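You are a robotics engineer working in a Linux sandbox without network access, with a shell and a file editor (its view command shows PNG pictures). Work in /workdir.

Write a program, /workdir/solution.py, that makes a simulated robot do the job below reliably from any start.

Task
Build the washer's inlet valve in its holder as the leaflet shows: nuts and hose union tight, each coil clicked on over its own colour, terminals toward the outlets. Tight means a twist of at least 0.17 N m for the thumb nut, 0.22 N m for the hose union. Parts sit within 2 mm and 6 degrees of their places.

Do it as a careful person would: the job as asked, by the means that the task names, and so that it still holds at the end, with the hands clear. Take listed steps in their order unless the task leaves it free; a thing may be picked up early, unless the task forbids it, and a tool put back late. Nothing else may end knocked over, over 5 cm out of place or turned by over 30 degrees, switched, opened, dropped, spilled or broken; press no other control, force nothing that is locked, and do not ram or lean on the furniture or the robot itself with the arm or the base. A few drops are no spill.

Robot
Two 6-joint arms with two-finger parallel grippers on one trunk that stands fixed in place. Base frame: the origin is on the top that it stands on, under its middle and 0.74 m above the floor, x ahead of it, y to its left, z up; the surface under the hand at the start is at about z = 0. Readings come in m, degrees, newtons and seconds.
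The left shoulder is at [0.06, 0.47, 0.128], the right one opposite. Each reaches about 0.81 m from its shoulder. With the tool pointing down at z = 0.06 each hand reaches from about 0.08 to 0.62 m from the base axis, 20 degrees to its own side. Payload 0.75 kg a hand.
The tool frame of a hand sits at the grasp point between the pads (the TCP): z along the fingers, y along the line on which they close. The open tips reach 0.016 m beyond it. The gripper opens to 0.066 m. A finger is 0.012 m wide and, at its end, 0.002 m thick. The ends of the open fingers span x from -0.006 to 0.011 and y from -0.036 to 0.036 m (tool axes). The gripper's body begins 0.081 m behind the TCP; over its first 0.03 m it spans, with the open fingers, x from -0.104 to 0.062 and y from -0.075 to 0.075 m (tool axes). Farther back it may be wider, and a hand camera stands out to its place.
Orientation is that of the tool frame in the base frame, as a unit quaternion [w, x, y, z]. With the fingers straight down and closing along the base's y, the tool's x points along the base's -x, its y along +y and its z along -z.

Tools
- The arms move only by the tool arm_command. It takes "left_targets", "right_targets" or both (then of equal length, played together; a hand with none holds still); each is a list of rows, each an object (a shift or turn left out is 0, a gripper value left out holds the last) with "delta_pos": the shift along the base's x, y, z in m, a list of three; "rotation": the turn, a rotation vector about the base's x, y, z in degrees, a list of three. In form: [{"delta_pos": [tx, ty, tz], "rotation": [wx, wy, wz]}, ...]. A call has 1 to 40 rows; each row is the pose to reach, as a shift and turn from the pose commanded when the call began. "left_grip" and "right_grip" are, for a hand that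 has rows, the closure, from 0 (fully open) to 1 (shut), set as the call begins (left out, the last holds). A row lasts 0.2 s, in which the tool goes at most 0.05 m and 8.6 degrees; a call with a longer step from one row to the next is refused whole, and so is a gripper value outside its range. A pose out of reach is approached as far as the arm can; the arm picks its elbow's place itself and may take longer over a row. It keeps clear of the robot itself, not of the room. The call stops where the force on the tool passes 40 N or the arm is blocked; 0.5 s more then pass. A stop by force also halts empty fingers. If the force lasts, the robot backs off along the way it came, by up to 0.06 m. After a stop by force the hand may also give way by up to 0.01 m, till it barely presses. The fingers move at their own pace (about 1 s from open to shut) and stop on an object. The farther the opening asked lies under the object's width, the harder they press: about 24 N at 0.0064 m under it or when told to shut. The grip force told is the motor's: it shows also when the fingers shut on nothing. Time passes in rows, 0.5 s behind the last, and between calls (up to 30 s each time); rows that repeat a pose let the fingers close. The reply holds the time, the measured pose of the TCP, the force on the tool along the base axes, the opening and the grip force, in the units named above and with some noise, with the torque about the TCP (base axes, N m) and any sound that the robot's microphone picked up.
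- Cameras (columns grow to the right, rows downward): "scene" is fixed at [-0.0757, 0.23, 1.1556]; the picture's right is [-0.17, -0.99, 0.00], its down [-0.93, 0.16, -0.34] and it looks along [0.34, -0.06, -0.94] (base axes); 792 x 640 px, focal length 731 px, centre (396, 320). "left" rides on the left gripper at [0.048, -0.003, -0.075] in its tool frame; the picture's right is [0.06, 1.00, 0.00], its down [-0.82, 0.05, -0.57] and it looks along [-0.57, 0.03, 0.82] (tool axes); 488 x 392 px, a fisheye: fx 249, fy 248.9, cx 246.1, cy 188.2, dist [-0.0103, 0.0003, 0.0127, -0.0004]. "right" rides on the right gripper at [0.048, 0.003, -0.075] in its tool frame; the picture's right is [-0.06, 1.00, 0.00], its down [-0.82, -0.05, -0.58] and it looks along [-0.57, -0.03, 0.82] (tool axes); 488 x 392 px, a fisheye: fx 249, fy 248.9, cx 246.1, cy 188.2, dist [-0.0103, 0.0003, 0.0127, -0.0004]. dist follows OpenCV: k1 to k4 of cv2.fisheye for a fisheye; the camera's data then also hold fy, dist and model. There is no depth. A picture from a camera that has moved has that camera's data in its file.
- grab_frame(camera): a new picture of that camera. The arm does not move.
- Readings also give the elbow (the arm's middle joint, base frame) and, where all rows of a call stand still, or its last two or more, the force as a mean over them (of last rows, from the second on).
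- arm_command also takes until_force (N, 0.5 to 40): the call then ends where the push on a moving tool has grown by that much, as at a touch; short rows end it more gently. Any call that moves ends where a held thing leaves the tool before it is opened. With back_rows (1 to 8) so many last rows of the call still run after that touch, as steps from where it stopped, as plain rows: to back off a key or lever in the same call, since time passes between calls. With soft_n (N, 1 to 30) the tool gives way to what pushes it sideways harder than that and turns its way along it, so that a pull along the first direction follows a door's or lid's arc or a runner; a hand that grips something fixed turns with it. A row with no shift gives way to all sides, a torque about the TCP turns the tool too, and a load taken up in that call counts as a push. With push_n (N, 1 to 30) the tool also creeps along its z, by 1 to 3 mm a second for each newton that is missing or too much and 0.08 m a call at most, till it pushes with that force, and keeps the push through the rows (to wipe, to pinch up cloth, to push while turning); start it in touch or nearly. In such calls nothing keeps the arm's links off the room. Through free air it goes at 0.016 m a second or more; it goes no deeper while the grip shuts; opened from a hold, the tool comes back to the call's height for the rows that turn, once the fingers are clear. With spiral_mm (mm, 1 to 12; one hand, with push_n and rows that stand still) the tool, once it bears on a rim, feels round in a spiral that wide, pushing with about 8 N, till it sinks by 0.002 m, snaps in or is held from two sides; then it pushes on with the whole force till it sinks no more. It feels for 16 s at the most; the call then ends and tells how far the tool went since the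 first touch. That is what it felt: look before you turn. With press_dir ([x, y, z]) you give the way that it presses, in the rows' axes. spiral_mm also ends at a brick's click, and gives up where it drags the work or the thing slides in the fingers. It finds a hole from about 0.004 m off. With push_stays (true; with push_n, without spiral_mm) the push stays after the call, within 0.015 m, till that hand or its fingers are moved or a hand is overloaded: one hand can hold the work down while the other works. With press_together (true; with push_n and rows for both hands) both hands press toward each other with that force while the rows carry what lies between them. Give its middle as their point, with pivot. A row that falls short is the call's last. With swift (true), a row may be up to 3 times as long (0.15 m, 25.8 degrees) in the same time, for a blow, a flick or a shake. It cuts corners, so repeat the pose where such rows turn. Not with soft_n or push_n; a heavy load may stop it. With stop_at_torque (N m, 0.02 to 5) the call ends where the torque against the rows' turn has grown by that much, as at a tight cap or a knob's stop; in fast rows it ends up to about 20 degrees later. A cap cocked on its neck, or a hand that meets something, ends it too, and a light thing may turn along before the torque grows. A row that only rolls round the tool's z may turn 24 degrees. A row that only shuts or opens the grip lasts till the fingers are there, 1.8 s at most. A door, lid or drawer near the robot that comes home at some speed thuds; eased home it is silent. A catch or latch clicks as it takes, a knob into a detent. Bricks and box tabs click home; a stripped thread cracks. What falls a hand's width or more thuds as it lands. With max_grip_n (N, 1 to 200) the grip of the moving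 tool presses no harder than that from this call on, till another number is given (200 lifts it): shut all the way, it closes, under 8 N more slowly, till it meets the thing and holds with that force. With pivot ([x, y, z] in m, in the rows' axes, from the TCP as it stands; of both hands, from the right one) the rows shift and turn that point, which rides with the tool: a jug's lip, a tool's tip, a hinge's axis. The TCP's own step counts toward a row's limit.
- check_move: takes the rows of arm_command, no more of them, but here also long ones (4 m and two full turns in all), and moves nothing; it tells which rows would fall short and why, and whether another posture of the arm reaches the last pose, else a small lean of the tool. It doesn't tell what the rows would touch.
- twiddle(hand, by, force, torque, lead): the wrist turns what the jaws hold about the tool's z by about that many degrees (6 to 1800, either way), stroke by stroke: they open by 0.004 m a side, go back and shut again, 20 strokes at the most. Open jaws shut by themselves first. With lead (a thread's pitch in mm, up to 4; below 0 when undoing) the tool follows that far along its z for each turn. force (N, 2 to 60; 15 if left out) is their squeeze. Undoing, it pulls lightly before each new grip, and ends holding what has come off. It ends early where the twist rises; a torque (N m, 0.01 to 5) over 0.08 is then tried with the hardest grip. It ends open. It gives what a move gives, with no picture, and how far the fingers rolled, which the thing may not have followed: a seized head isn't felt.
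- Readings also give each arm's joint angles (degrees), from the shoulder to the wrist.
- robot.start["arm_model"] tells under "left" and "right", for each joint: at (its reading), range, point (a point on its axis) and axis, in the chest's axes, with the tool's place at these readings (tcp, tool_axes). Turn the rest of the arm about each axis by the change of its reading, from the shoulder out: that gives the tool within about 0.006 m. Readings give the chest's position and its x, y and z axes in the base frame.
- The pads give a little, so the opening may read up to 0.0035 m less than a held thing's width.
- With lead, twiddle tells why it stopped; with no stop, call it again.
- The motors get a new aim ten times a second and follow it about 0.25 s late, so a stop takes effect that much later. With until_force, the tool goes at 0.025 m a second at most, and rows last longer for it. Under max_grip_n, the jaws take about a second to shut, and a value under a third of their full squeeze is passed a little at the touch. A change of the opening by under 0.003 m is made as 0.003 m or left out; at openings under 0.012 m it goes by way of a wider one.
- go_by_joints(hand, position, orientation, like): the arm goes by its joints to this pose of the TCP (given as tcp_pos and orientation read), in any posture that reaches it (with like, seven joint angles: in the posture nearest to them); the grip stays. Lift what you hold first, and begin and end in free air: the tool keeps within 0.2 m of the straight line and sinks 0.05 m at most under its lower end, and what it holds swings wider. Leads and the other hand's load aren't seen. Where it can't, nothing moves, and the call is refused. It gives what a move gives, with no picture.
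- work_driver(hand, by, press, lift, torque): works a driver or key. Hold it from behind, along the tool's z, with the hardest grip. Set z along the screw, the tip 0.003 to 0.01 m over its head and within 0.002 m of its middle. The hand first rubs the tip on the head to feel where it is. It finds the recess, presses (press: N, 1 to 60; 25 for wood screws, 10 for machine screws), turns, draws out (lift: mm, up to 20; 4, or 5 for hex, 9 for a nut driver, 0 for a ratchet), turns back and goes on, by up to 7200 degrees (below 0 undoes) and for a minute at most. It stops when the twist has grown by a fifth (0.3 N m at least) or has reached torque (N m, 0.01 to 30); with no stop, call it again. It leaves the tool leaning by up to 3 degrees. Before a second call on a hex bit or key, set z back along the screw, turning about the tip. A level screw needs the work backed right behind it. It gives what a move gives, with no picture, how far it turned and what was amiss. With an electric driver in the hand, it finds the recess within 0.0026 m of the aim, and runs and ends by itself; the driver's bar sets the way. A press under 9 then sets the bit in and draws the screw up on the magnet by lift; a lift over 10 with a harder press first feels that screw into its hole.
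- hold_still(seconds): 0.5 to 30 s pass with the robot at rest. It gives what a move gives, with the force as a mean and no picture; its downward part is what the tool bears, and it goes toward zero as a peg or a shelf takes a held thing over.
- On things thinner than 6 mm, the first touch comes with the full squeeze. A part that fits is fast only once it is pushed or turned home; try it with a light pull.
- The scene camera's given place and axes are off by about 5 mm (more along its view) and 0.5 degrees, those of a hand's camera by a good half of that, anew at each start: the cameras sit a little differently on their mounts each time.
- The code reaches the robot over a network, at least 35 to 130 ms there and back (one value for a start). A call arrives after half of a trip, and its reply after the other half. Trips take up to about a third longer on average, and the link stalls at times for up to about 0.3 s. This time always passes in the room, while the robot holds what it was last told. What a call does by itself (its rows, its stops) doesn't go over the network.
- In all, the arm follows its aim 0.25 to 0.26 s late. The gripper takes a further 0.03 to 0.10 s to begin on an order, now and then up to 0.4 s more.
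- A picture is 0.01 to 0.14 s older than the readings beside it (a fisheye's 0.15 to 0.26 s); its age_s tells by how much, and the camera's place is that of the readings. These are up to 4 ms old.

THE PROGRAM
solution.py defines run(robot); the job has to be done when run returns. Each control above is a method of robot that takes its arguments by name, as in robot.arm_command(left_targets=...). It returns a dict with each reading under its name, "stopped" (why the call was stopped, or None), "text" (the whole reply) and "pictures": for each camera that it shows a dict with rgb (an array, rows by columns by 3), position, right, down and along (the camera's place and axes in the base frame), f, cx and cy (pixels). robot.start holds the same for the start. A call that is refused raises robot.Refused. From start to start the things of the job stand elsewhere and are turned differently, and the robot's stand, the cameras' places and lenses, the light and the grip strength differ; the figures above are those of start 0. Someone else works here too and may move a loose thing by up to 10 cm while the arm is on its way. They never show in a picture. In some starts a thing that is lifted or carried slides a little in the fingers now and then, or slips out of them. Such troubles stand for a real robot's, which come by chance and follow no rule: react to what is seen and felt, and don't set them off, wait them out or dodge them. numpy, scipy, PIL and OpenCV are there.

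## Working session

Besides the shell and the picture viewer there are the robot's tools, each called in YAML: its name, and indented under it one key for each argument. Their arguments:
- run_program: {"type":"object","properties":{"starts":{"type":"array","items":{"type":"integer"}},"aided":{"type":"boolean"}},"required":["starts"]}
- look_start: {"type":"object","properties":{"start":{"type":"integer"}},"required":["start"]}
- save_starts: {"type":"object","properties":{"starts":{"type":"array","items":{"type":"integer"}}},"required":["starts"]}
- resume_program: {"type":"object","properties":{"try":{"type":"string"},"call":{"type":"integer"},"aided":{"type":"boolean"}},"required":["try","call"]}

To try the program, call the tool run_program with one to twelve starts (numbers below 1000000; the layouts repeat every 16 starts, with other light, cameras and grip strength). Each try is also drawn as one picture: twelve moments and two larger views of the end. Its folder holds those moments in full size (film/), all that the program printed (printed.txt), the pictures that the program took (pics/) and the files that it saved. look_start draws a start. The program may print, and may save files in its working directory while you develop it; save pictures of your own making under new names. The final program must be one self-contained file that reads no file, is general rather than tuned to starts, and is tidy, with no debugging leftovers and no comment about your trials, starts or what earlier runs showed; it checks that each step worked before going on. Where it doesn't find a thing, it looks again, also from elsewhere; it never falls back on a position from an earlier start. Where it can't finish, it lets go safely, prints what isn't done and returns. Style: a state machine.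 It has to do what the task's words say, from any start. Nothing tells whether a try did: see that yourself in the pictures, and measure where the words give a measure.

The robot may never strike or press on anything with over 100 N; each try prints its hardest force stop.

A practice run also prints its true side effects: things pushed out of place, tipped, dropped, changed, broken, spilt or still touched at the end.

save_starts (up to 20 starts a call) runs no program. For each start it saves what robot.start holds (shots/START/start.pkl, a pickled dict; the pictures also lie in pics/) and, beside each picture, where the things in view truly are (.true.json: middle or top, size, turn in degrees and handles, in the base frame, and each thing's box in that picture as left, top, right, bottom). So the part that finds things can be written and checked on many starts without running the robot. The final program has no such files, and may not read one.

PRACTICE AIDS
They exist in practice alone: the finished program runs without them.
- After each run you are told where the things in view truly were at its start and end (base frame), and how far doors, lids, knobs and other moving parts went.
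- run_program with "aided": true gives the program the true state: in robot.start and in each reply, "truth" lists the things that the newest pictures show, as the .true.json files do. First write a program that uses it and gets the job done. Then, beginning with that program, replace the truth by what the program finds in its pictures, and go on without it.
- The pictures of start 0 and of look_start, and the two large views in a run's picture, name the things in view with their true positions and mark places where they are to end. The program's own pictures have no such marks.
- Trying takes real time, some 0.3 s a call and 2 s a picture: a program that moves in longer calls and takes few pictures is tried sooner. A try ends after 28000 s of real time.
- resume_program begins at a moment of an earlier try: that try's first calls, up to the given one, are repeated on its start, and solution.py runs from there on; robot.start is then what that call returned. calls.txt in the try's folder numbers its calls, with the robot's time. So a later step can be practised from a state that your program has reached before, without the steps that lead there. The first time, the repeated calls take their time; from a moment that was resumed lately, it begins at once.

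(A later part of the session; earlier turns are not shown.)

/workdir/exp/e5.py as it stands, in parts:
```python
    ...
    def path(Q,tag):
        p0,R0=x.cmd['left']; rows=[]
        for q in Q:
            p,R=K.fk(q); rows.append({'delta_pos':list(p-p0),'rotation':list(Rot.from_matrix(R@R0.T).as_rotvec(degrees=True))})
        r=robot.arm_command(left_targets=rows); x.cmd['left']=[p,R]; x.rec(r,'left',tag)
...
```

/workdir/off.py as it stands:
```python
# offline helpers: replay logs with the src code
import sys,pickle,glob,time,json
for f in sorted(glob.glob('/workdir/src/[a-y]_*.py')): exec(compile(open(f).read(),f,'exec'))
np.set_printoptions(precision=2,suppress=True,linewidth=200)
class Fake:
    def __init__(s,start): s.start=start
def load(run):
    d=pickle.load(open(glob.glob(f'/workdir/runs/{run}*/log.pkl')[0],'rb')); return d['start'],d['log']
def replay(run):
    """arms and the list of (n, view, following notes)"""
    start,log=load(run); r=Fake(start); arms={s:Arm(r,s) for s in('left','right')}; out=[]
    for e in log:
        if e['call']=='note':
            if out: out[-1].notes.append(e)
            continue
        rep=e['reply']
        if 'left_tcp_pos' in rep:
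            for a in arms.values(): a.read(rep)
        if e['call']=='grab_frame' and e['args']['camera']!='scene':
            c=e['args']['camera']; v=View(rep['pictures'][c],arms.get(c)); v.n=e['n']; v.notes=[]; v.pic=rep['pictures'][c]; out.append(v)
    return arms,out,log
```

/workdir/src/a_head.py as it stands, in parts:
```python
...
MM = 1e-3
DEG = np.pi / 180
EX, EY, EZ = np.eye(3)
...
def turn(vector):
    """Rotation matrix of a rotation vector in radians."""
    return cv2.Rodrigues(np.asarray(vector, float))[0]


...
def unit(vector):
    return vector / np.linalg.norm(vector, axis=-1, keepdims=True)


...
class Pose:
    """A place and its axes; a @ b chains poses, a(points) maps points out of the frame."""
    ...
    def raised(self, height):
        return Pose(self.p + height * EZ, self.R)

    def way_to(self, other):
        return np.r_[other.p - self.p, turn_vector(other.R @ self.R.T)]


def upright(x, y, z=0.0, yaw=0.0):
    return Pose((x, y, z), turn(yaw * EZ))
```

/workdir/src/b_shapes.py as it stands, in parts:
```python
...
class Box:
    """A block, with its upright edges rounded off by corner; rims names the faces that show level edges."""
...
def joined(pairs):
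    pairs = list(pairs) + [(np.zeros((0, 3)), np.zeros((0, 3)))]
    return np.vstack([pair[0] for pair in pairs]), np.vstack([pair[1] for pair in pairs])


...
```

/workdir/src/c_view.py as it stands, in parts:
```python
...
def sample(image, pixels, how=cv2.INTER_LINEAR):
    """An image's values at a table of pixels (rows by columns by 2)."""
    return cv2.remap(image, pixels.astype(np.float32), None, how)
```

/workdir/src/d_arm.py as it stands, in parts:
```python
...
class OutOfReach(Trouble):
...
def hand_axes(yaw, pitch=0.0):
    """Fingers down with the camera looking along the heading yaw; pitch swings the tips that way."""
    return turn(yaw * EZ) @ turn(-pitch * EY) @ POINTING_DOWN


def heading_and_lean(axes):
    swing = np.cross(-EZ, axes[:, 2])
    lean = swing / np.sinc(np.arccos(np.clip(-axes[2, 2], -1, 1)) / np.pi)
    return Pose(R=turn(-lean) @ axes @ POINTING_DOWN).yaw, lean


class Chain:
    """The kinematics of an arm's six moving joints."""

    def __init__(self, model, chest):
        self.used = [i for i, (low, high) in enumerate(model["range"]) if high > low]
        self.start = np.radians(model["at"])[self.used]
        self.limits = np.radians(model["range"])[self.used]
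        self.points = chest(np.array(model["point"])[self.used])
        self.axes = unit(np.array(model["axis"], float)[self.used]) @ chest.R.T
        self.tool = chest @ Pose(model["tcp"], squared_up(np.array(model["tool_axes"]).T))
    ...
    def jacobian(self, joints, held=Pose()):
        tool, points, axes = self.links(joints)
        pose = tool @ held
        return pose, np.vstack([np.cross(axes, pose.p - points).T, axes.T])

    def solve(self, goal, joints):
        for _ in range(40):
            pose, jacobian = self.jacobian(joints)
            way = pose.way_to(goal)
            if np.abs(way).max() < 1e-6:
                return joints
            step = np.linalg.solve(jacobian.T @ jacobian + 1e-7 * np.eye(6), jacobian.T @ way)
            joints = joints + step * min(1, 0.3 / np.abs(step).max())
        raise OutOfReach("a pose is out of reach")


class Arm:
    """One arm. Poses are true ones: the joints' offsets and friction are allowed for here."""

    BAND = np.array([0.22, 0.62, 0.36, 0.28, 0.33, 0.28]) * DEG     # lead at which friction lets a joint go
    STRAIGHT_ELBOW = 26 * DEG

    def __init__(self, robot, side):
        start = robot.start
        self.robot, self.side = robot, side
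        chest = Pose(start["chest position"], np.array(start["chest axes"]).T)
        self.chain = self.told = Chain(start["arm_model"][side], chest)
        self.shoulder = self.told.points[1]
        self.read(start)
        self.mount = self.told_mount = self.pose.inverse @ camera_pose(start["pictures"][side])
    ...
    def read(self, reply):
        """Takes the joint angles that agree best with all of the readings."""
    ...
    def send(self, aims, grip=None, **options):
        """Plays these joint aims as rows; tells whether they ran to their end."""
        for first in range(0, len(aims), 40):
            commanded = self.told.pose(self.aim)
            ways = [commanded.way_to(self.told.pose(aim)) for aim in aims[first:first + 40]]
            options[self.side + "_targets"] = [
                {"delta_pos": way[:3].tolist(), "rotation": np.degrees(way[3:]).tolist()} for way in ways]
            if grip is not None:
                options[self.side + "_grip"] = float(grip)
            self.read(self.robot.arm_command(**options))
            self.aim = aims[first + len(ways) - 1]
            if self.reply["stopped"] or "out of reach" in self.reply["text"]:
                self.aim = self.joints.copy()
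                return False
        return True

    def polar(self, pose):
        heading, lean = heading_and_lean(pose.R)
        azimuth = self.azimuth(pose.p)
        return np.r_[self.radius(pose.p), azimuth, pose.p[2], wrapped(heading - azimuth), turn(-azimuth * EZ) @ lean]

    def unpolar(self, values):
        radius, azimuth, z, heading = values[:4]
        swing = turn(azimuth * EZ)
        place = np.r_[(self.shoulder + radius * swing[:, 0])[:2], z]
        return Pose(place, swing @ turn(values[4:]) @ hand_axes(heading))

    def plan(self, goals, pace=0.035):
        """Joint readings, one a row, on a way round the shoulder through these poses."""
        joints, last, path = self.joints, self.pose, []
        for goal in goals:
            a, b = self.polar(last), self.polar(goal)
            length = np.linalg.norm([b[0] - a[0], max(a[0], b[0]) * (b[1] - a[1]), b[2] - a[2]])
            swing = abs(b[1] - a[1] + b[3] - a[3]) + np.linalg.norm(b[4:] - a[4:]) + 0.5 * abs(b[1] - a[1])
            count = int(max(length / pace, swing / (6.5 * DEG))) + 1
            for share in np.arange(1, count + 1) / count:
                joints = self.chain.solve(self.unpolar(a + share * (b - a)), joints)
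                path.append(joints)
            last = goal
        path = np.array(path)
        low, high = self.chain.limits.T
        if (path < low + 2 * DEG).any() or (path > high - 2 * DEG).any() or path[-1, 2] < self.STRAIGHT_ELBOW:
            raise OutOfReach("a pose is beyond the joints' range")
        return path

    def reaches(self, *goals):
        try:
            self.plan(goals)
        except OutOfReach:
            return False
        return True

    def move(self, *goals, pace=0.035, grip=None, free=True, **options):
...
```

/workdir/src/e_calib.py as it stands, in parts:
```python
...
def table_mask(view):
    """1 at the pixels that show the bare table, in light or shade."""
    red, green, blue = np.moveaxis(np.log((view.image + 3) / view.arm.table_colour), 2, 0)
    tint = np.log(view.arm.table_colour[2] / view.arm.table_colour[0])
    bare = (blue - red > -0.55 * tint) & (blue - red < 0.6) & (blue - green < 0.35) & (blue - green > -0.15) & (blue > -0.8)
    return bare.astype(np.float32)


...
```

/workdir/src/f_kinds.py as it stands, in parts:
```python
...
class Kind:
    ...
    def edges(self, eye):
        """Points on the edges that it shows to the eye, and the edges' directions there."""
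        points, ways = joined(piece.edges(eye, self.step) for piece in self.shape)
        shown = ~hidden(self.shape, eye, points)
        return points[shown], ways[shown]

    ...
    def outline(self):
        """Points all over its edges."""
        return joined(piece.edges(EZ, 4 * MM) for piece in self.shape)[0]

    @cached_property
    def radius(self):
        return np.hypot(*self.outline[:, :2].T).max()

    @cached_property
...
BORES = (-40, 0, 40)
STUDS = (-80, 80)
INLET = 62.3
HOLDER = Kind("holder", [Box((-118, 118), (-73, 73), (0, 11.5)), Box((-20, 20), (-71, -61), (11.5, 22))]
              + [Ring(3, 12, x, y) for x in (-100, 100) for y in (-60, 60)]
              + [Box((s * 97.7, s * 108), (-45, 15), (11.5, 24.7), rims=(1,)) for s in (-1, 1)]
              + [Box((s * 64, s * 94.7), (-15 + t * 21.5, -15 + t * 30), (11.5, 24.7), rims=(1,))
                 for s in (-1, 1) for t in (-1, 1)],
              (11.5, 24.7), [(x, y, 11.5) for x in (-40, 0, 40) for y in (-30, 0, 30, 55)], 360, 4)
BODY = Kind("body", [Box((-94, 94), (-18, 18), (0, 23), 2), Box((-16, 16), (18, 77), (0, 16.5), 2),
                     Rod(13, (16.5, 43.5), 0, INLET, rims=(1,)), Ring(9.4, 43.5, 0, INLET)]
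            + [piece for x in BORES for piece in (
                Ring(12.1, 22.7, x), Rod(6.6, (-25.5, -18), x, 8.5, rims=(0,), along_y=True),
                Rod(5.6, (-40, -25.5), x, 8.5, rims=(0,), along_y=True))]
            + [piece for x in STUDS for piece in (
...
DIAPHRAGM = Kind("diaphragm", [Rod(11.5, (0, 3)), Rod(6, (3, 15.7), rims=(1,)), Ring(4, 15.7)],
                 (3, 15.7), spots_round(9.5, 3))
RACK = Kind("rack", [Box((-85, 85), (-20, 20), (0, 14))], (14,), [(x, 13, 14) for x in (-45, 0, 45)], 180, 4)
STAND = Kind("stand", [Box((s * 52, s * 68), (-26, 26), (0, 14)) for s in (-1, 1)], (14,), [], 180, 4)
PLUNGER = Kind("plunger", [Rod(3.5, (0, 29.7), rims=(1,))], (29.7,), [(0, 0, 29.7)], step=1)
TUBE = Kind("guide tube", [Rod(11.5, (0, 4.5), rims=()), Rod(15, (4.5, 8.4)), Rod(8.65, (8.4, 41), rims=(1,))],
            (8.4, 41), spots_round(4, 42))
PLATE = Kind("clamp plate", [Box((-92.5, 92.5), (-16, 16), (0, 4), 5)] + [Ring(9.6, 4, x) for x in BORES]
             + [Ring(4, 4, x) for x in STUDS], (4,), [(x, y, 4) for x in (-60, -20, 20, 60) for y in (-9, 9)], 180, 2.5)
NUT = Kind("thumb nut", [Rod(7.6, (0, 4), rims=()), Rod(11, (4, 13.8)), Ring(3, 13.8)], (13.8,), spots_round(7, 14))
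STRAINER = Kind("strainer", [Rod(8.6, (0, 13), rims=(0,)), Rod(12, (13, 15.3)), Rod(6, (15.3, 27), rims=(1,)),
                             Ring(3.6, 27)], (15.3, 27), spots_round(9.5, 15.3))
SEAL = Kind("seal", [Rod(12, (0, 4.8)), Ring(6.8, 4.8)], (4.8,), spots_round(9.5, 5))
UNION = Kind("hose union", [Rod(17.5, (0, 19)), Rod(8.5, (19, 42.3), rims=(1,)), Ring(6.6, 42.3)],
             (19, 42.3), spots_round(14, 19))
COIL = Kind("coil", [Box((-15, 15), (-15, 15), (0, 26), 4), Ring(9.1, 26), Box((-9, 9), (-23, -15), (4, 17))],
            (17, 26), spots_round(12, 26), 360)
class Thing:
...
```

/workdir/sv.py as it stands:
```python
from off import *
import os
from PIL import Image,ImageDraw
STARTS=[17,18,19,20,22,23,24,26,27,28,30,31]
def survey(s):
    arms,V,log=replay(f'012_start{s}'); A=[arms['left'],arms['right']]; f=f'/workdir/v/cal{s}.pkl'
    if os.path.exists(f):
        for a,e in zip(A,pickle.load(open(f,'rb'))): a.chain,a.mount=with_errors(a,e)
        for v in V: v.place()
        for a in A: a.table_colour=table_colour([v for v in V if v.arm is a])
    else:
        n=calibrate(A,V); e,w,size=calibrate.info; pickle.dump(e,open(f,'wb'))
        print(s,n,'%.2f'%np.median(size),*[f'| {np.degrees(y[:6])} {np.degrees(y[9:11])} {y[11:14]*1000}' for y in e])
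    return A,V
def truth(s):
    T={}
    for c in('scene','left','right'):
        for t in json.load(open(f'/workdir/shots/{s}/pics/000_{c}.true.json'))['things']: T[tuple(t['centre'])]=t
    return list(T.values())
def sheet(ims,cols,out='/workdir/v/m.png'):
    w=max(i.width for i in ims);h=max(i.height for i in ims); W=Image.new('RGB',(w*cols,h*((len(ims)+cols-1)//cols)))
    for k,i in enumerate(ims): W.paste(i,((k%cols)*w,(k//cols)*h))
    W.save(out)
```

View /workdir/v/m.png

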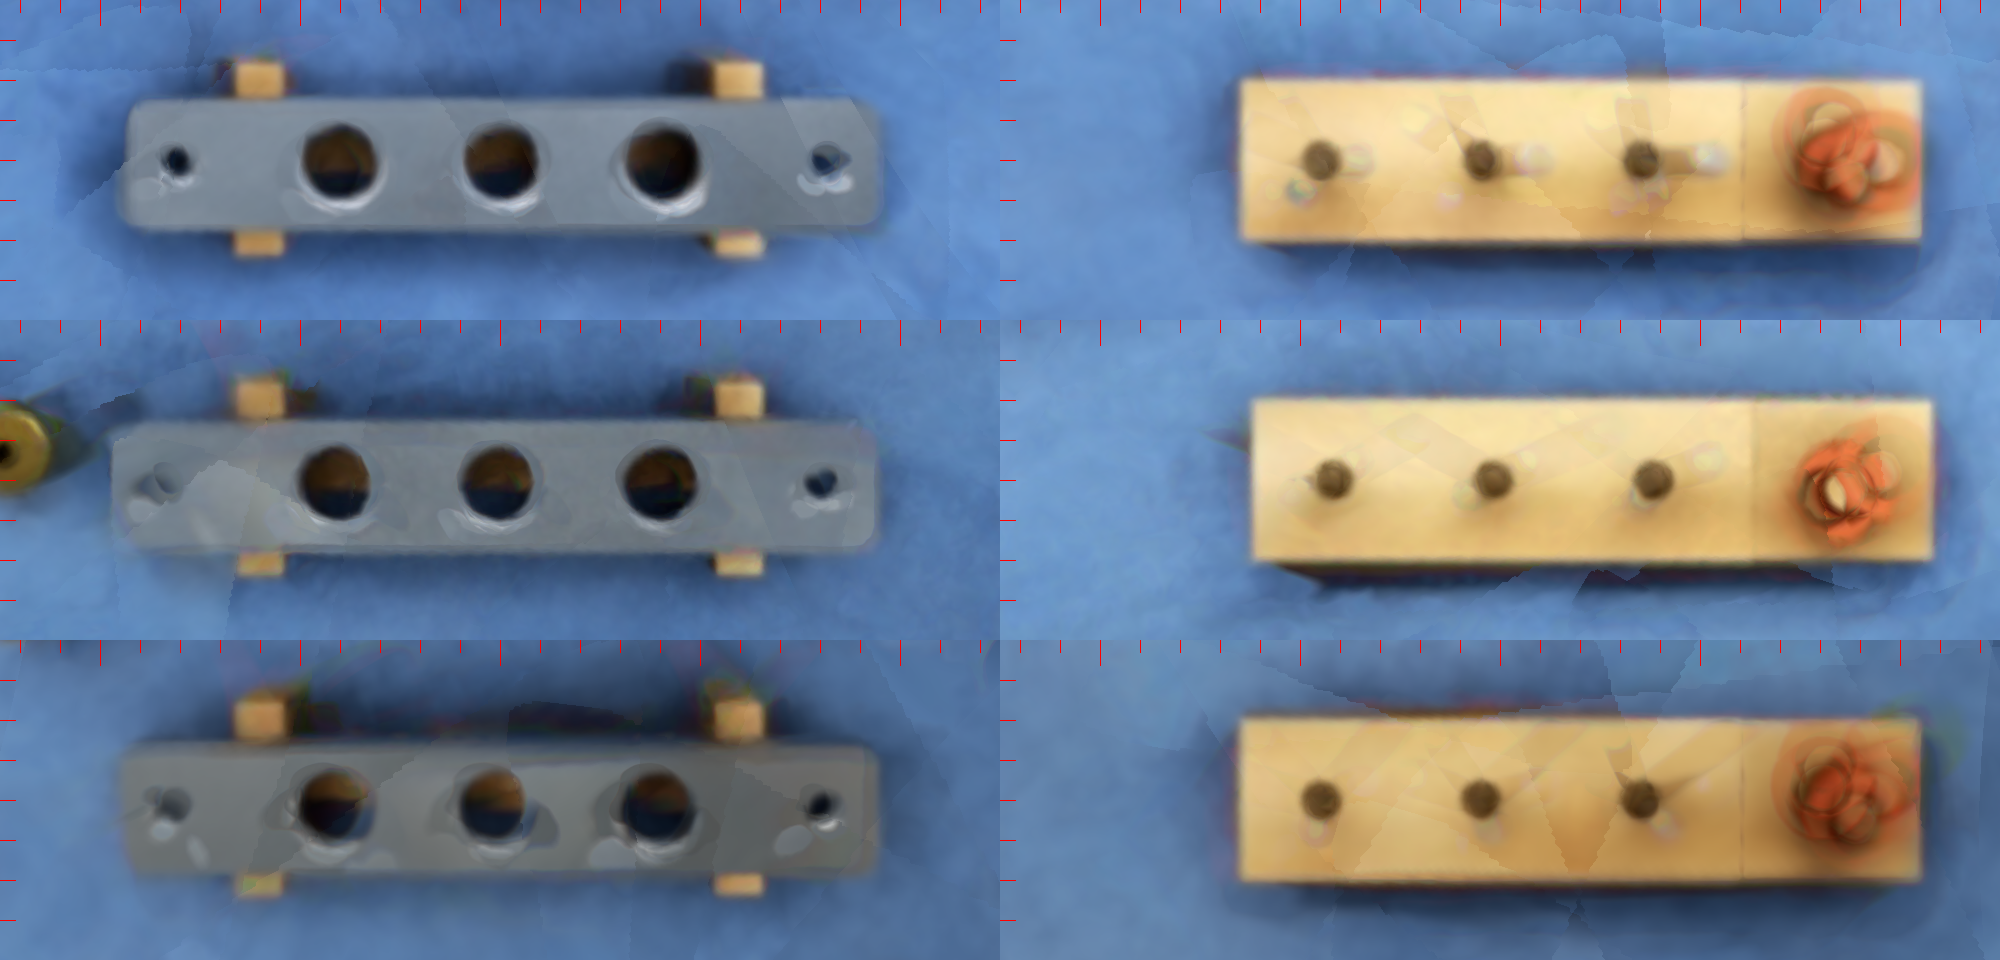

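```bash
cd /workdir && python3 - <<'E'
s=open('src/f_kinds.py').read()
s=s.replace('Box((s * 52, s * 68), (-26, 26), (0, 14))','Box((s * 54, s * 66), (-24.5, 24.5), (-14, 0))')
s=s.replace('''        return joined(piece.edges(EZ, 4 * MM) for piece in self.shape)[0]
''','''        return joined(piece.edges(EZ, 4 * MM) for piece in self.shape)[0]

    def alike(self, pose):
        """The poses in which it looks as in this one."""
        return [pose @ upright(0, 0, 0, yaw) for yaw in np.arange(0, 359 * DEG, self.period or 15 * DEG)]
''')
open('src/f_kinds.py','w').write(s)

s=open('src/d_arm.py').read()
s=s.replace('''    def reaches(self, *goals):
        try:
            self.plan(goals)
        except OutOfReach:
            return False
        return True
''','''    def posture(self, pose):
        """The joint readings at a pose, or None where it is out of reach."""
        joints = self.chain.start
        a, b = self.polar(self.chain.pose(joints)), self.polar(pose)
        try:
            for share in (0.5, 1):
                joints = self.chain.solve(self.unpolar(a + share * (b - a)), joints)
        except OutOfReach:
            return None
        return joints if self.allows(joints, 6 * DEG) else None

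    def allows(self, joints, margin):
        low, high = self.chain.limits.T.copy()
        low[2], high[2] = self.ELBOW
        return bool(((joints > low + margin) & (joints < high - margin)).all())

    def keeps_clear_of_itself(self, pose):
        """Asks the robot whether the arm can stand at a pose."""
        way = self.told.pose(self.aim).way_to(self.told.pose(self.posture(pose)))
        text = self.robot.check_move(**{self.side + "_targets": [as_row(way)]})["text"]
        return "no clear posture" not in text
''')
s=s.replace('''    STRAIGHT_ELBOW = 26 * DEG
''','''    ELBOW = np.array([20, 165]) * DEG
''')
s=s.replace('''        path = np.array(path)
        low, high = self.chain.limits.T
        if (path < low + 2 * DEG).any() or (path > high - 2 * DEG).any() or path[-1, 2] < self.STRAIGHT_ELBOW:
            raise OutOfReach("a pose is beyond the joints' range")
        return path
''','''        if not self.allows(np.array(path), DEG):
            raise OutOfReach("a pose is beyond the joints' range")
        return np.array(path)
''')
s=s.replace('''            options[self.side + "_targets"] = [
                {"delta_pos": way[:3].tolist(), "rotation": np.degrees(way[3:]).tolist()} for way in ways]
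''','''            options[self.side + "_targets"] = [as_row(way) for way in ways]
''')
s=s.replace('''class Chain:
''','''def as_row(way):
    return {"delta_pos": way[:3].tolist(), "rotation": np.degrees(way[3:]).tolist()}


class Chain:
''')
s=s.replace("        for _ in range(40):\n            pose, jacobian = self.jacobian(joints)","        for _ in range(25):\n            pose, jacobian = self.jacobian(joints)")
open('src/d_arm.py','w').write(s)
E
cat > src/h_room.py <<'E'


# ---------------------------------------------------------------- room for the hand

def hand_points(opening):
    """Points all over the gripper, in the tool's frame."""
    points = []
    for back in (0, 2, 4, 7, 10, 14, 19, 25, 32, 40, 50, 62, 78):
        xs = np.linspace(-0.6 - 0.36 * back, 30 if back > 55 else 7.9 + 0.18 * back, 3 + back // 10)
        ys = opening / 2 / MM + np.linspace(0, min(2 + 0.5 * back, 32), 2 + back // 12)
        points += [(x, side * y, 16.5 - back) for x in xs for y in ys for side in (-1, 1)]
    points += [(x, y, z) for x in np.linspace(-104, 62, 10) for y in np.linspace(-75, 75, 9) for z in (-81, -111)]
    points += [(x, y, -66) for x in (35, 50, 65) for y in (-18, 0, 18)]
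    return np.array(points) * MM


class Room:
    """The things that were found, and where the table is bare besides."""

    CELL = 4 * MM
    LOW, HIGH = np.array([-0.15, -0.65]), np.array([0.85, 0.75])
    LEAN = 0.3          # whatever else stands on the table (the leaflet) is taken to lean back by this much

    def __init__(self):
        self.things = []
        self.grid = np.stack(np.meshgrid(*map(np.arange, self.LOW, self.HIGH, [self.CELL] * 2), [0], indexing="ij"), -1)[:, :, 0]
        self.free = np.zeros(self.grid.shape[:2], np.float32)

    def map_table(self, views):
        bare, seen = np.zeros((2,) + self.free.shape)
        for view in views:
            pixels = view.pixels(self.grid)
            weight = sample(view.clear, pixels) * (((self.grid - view.pose.p) ** 2).sum(2) < 0.4 ** 2)
            bare, seen = bare + weight * sample(table_mask(view), pixels), seen + weight
        known = cv2.morphologyEx((bare > 0.3 * seen + 0.1).astype(np.uint8), cv2.MORPH_OPEN, np.ones((5, 5)))
        for thing in self.things:
            near = thing.distance(self.grid.reshape(-1, 3) + thing.pose.p[2] * EZ) < 16 * MM
            known |= near.reshape(known.shape)
        known = cv2.morphologyEx(known, cv2.MORPH_CLOSE, np.ones((5, 5)))
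        self.free = self.CELL * (cv2.distanceTransform(known, cv2.DIST_L2, 5) - cv2.distanceTransform(1 - known, cv2.DIST_L2, 5))

    def from_unknown(self, points):
        cells = (points[None, :, 1::-1] - self.LOW[::-1]) / self.CELL
        return sample(self.free, cells)[0] + self.LEAN * points[:, 2]

    def from_things(self, points, but=()):
        distance = np.full(len(points), 0.1)
        for thing in self.things:
            near = np.linalg.norm(points - thing.pose.p, axis=1) < thing.kind.radius + thing.kind.height + 0.04
            if thing not in but and near.any():
                distance[near] = np.minimum(distance[near], thing.distance(points[near]))
        return distance

    def of_kind(self, kind):
        return [thing for thing in self.things if thing.kind is kind]


class Grip:
    """How a kind of thing is taken: between which heights and across what width (mm), and in which ways."""

    def __init__(self, span, width, pitches=(0,), yaws=(0,), spots=((0, 0),), rolls=(0,), force=200):
        self.span, self.width, self.force = np.array(span) * MM, width * MM, force
        self.ways = [(abs(pitch) / 25 + (abs(roll) / 8) ** 2 + np.hypot(*np.subtract(spot, spots[0])) / 15,
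                      self.tool_pose(np.array(spot) * MM, yaw * DEG, pitch * DEG, roll * DEG))
                     for pitch in pitches for yaw in yaws for spot in spots for roll in rolls]

    def tool_pose(self, spot, yaw, pitch, roll):
        """The tool's pose in the thing's frame."""
        axes = hand_axes(yaw, pitch) @ turn(roll * EX)
        middle = self.span.mean()
        depth = (middle - self.span[0] - 4.2 * MM * abs(np.sin(pitch)) - self.width / 2 * abs(np.sin(roll))) / np.cos(pitch)
        return Pose(np.r_[spot, middle] - axes @ (3.7 * MM - 0.09 * depth, 0, 16.5 * MM - depth), axes)


PICK_GAP, PLACE_GAP = 5 * MM, 2.5 * MM      # between a finger and the thing, on the way down and up


def stance_cost(arm, room, tool, opening, but):
    """How awkward it is for the hand to stand there and rise from there; infinite where it cannot."""
    points = tool(hand_points(opening))
    clearance = min(room.from_things(points + rise * EZ, but).min() for rise in (0, 12 * MM, 24 * MM))
    joints = arm.posture(tool) if clearance > 0.7 * MM else None
    if joints is None or arm.posture(tool.raised(0.04)) is None:
        return np.inf
    elbow, wrist = np.degrees(joints[[2, 5]])
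    return (4 * np.exp(-clearance / (3 * MM)) + max(0.01 - room.from_unknown(points).min(), 0) / 0.01
            + (max(55 - elbow, 0, elbow - 140) / 15) ** 2 + (wrist / 150) ** 4)


class Route:
    """A way for one arm to bring a thing from where it is to a goal."""

    def __init__(self, cost, arm, hold, start, goal):
        self.cost, self.arm, self.hold, self.start, self.goal = cost, arm, hold, start, goal


def routes(arm, room, thing, goal, grip):
    """The arm's ways of doing that, best first."""
    found = []
    if max(arm.radius(thing.pose.p), arm.radius(goal.p)) < 0.72:
        for cost, hold in grip.ways:
            ends = [sorted(((stance_cost(arm, room, pose @ hold, grip.width + 2 * gap, [thing]), k, pose)
                            for k, pose in enumerate(thing.kind.alike(end))), key=lambda entry: entry[:2])[:3]
                    for end, gap in ((thing.pose, PICK_GAP), (goal, PLACE_GAP))]
            found += [Route(cost + a + b, arm, hold, start, end) for a, _, start in ends[0] for b, _, end in ends[1]]
    return sorted((route for route in found if route.cost < np.inf), key=lambda route: route.cost)
E
cat > src/i_steps.py <<'E'


# ---------------------------------------------------------------- the leaflet's steps

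LEANS = (0, -15, -25, 15, 25, 35)
GRIPS = {
    BODY: Grip((4, 16.5), 32, (0, 10, 20), (90,), ((0, 30), (0, 33))),
    DIAPHRAGM: Grip((8, 16), 12, LEANS),
    PLUNGER: Grip((17, 30), 7, LEANS),
    TUBE: Grip((25, 42), 17.3, LEANS),
    PLATE: Grip((-2.5, 6.5), 32, (0, 15, 25, 35), (0,), ((0, 0), (-12, 0)), (0, -8, 8)),
    NUT: Grip((5.5, 14), 22),
    STRAINER: Grip((18, 28), 12, LEANS),
    SEAL: Grip((0.5, 5.5), 24, LEANS, force=6),
    UNION: Grip((6, 19), 35),
    COIL: Grip((18, 26), 30, yaws=(90, -90)),
}


class Step:
    """One thing to put in: its seat in the body's frame, and how far above the seat it first meets its guide."""

    def __init__(self, kind, seat, entry, name):
        self.kind, self.seat, self.entry, self.name = kind, Pose(np.array(seat) * MM), entry * MM, name


SIDES = {-80: "left", -40: "left", 0: "middle", 40: "right", 80: "right"}
BODY_IN_HOLDER = Pose((0, -15 * MM, 11.5 * MM))
STEPS = ([Step(BODY, (0, 0, 0), 13.5, "valve body")]
         + [Step(DIAPHRAGM, (x, 0, 15), 8, SIDES[x] + " diaphragm") for x in BORES]
         + [Step(PLUNGER, (x, 0, 18), 13, SIDES[x] + " plunger") for x in BORES]
         + [Step(TUBE, (x, 0, 18.5), 29.5, SIDES[x] + " guide tube") for x in BORES]
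         + [Step(PLATE, (0, 0, 27), 33.5, "clamp plate")]
         + [Step(NUT, (x, 0, 31), 17, SIDES[x] + " thumb nut") for x in STUDS]
         + [Step(STRAINER, (0, INLET, 31), 13, "strainer"), Step(SEAL, (0, INLET, 46.5), 12.5, "seal"),
            Step(UNION, (0, INLET, 35), 24, "hose union")]
         + [Step(COIL, (x, 0, 31), 29.5, SIDES[x] + " coil") for x in (0, -40, 40)])
E
cat > t.py <<'E'
from sv import *
D={**pickle.load(open('v/det0.pkl','rb')),**pickle.load(open('v/det1.pkl','rb'))}
K={k.name:k for k in (HOLDER,BODY,DIAPHRAGM,RACK,TUBE,PLATE,NUT,STRAINER,SEAL,UNION,COIL)}
N={DIAPHRAGM:3,TUBE:3,NUT:2,COIL:3}
def room_of(s):
    A,V=survey(s); R=Room()
    for n,k in K.items():
        c=sorted([x for x in D[s] if x[0]==n and (k is not STRAINER or x[5][0]<.85)],key=lambda x:-x[4]-x[1])[:N.get(k,1)]
        R.things+=[Thing(k,upright(*x[2],x[3])) for x in c]
    rack,seal=R.of_kind(RACK)[0],R.of_kind(SEAL)[0]; rack.pose=rack.pose@Pose((.0215,0,0)); u=unit((rack.pose.p-seal.pose.p)*(1,1,0))
    R.things+=[Thing(PLUNGER,Pose(np.r_[(seal.pose.p+u*d*MM)[:2],.005])) for d in (47,87,127)]+[Thing(STAND,R.of_kind(PLATE)[0].pose)]
    R.map_table(V); return A,V,R
if __name__=='__main__':
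  ims=[]
  for s in STARTS[int(sys.argv[1])::2]:
    A,V,R=room_of(s); t0=time.time()
    im=Image.fromarray(np.clip(R.free*2500+128,0,255).astype(np.uint8)[::-1,::-1]).convert('RGB'); d=ImageDraw.Draw(im)
    for t in R.things:
        for p in (t.pose(t.kind.outline)[:,:2]-R.LOW)/R.CELL: d.point((im.width-1-p[1],im.height-1-p[0]),fill='red')
    ims.append(im)
    body=R.of_kind(HOLDER)[0].pose@BODY_IN_HOLDER; built=[]; print('start',s,body.p*1000)
    for st in STEPS:
        th=min([t for t in R.of_kind(st.kind) if t not in built],key=lambda t:np.linalg.norm(t.pose.p-body.p)); goal=body@st.seat
        rs=sorted([r for a in A for r in routes(a,R,th,goal,GRIPS[st.kind])],key=lambda r:r.cost)
        if rs:
            r=rs[0]; f=lambda p:'r%.2f h%.0f e%.0f'%(r.arm.radius(p.p),heading_and_lean(p.R)[0]/DEG,r.arm.posture(p)[2]/DEG)
            print('  %-17s %s %.1f lean %s | %s | %s'%(st.name,r.arm.side[0],r.cost,(heading_and_lean(r.hold.R)[1][:2]/DEG).round(),f(r.start@r.hold),f(r.goal@r.hold)))
        else: print('  %-17s none'%st.name)
        th.pose=goal; built.append(th)
    print(time.time()-t0,flush=True)
  sheet(ims,3,f'v/g{sys.argv[1]}.png')
E
cp t.py rm.py; export OMP_NUM_THREADS=1 OPENBLAS_NUM_THREADS=1; time (python3 t.py 0 > v/o0 2>&1 & python3 t.py 1 > v/o1 2>&1; wait; head -22 v/o0; cat v/o0 v/o1 | awk '/start/{print} /none/{if($0!~/coil|nut|union/)print} $0~/lean/{for(i=1;i<=NF;i++) if($i=="lean" && $(i-1)>3.5) print}')
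```

```text
start 17 [300.65  80.41  11.25]
  valve body        l 1.5 lean [10. -0.] | r0.45 h3 e101 | r0.47 h0 e91
  left diaphragm    none
  middle diaphragm  none
  right diaphragm   none
  left plunger      l 1.2 lean [ 0. -0.] | r0.55 h-75 e58 | r0.43 h-60 e97
  middle plunger    l 1.9 lean [  0. -15.] | r0.58 h-75 e65 | r0.46 h-60 e103
  right plunger     r 1.7 lean [ 0. -0.] | r0.34 h75 e120 | r0.57 h135 e45
  left guide tube   l 0.3 lean [ 0. -0.] | r0.38 h-45 e109 | r0.43 h-60 e96
  middle guide tube l 0.3 lean [ 0. -0.] | r0.34 h-30 e118 | r0.46 h-60 e86
  right guide tube  l 0.3 lean [ 0. -0.] | r0.30 h-15 e128 | r0.50 h-60 e75
  clamp plate       r 3.1 lean [  0. -15.] | r0.57 h92 e60 | r0.60 h90 e54
  left thumb nut    none
  right thumb nut   r 0.6 lean [ 0. -0.] | r0.44 h60 e95 | r0.53 h60 e62
  strainer          l 1.3 lean [ 0. 15.] | r0.17 h-15 e144 | r0.50 h-15 e58
  seal              r 2.9 lean [  0. -25.] | r0.29 h120 e141 | r0.63 h60 e59
  hose union        none
  middle coil       none
  left coil         none
  right coil        r 2.8 lean [ 0. -0.] | r0.31 h-17 e125 | r0.57 h0 e42
57.08150672912598
start 19 [284.57  80.9   11.19]
start 17 [300.65  80.41  11.25]
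  left diaphragm    none
  middle diaphragm  none
  right diaphragm   none
start 19 [284.57  80.9   11.19]
  left diaphragm    none
  middle diaphragm  none
  right diaphragm   none
start 22 [242.31  77.27  11.26]
  left diaphragm    none
  middle diaphragm  none
  right diaphragm   none
  clamp plate       r 4.5 lean [ -8. -15.] | r0.59 h127 e52 | r0.58 h89 e69
start 24 [290.48  77.44  11.65]
  left diaphragm    none
  middle diaphragm  none
  right diaphragm   none
  clamp plate       r 4.2 lean [  0. -35.] | r0.61 h104 e47 | r0.59 h90 e82
start 27 [144.31  31.08  11.32]
  left diaphragm    none
  middle diaphragm  none
  right diaphragm   none
start 30 [193.12  78.3   11.34]
  left diaphragm    none
  middle diaphragm  none
  right diaphragm   none
start 18 [290.93  79.81  11.26]
  left diaphragm    none
  middle diaphragm  none
  right diaphragm   none
start 20 [234.58  78.62  11.05]
  left diaphragm    none
  middle diaphragm  none
  right diaphragm   none
start 23 [237.12  82.57  11.33]
  left diaphragm    none
  middle diaphragm  none
  right diaphragm   none
  right thumb nut   r 3.8 lean [ 0. -0.] | r0.59 h-150 e35 | r0.51 h75 e70
start 26 [190.43  80.62  11.32]
  left diaphragm    none
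  middle diaphragm  none
  right diaphragm   none
start 28 [295.22  79.43  11.26]
  left diaphragm    none
  middle diaphragm  none
  right diaphragm   none
start 31 [293.23  78.45  11.22]
  left diaphragm    none
  middle diaphragm  none
  right diaphragm   none
  clamp plate       r 5.0 lean [ -9. -35.] | r0.62 h111 e49 | r0.59 h87 e84
real	5m29.758s
user	10m35.258s
sys	0m0.856s
```

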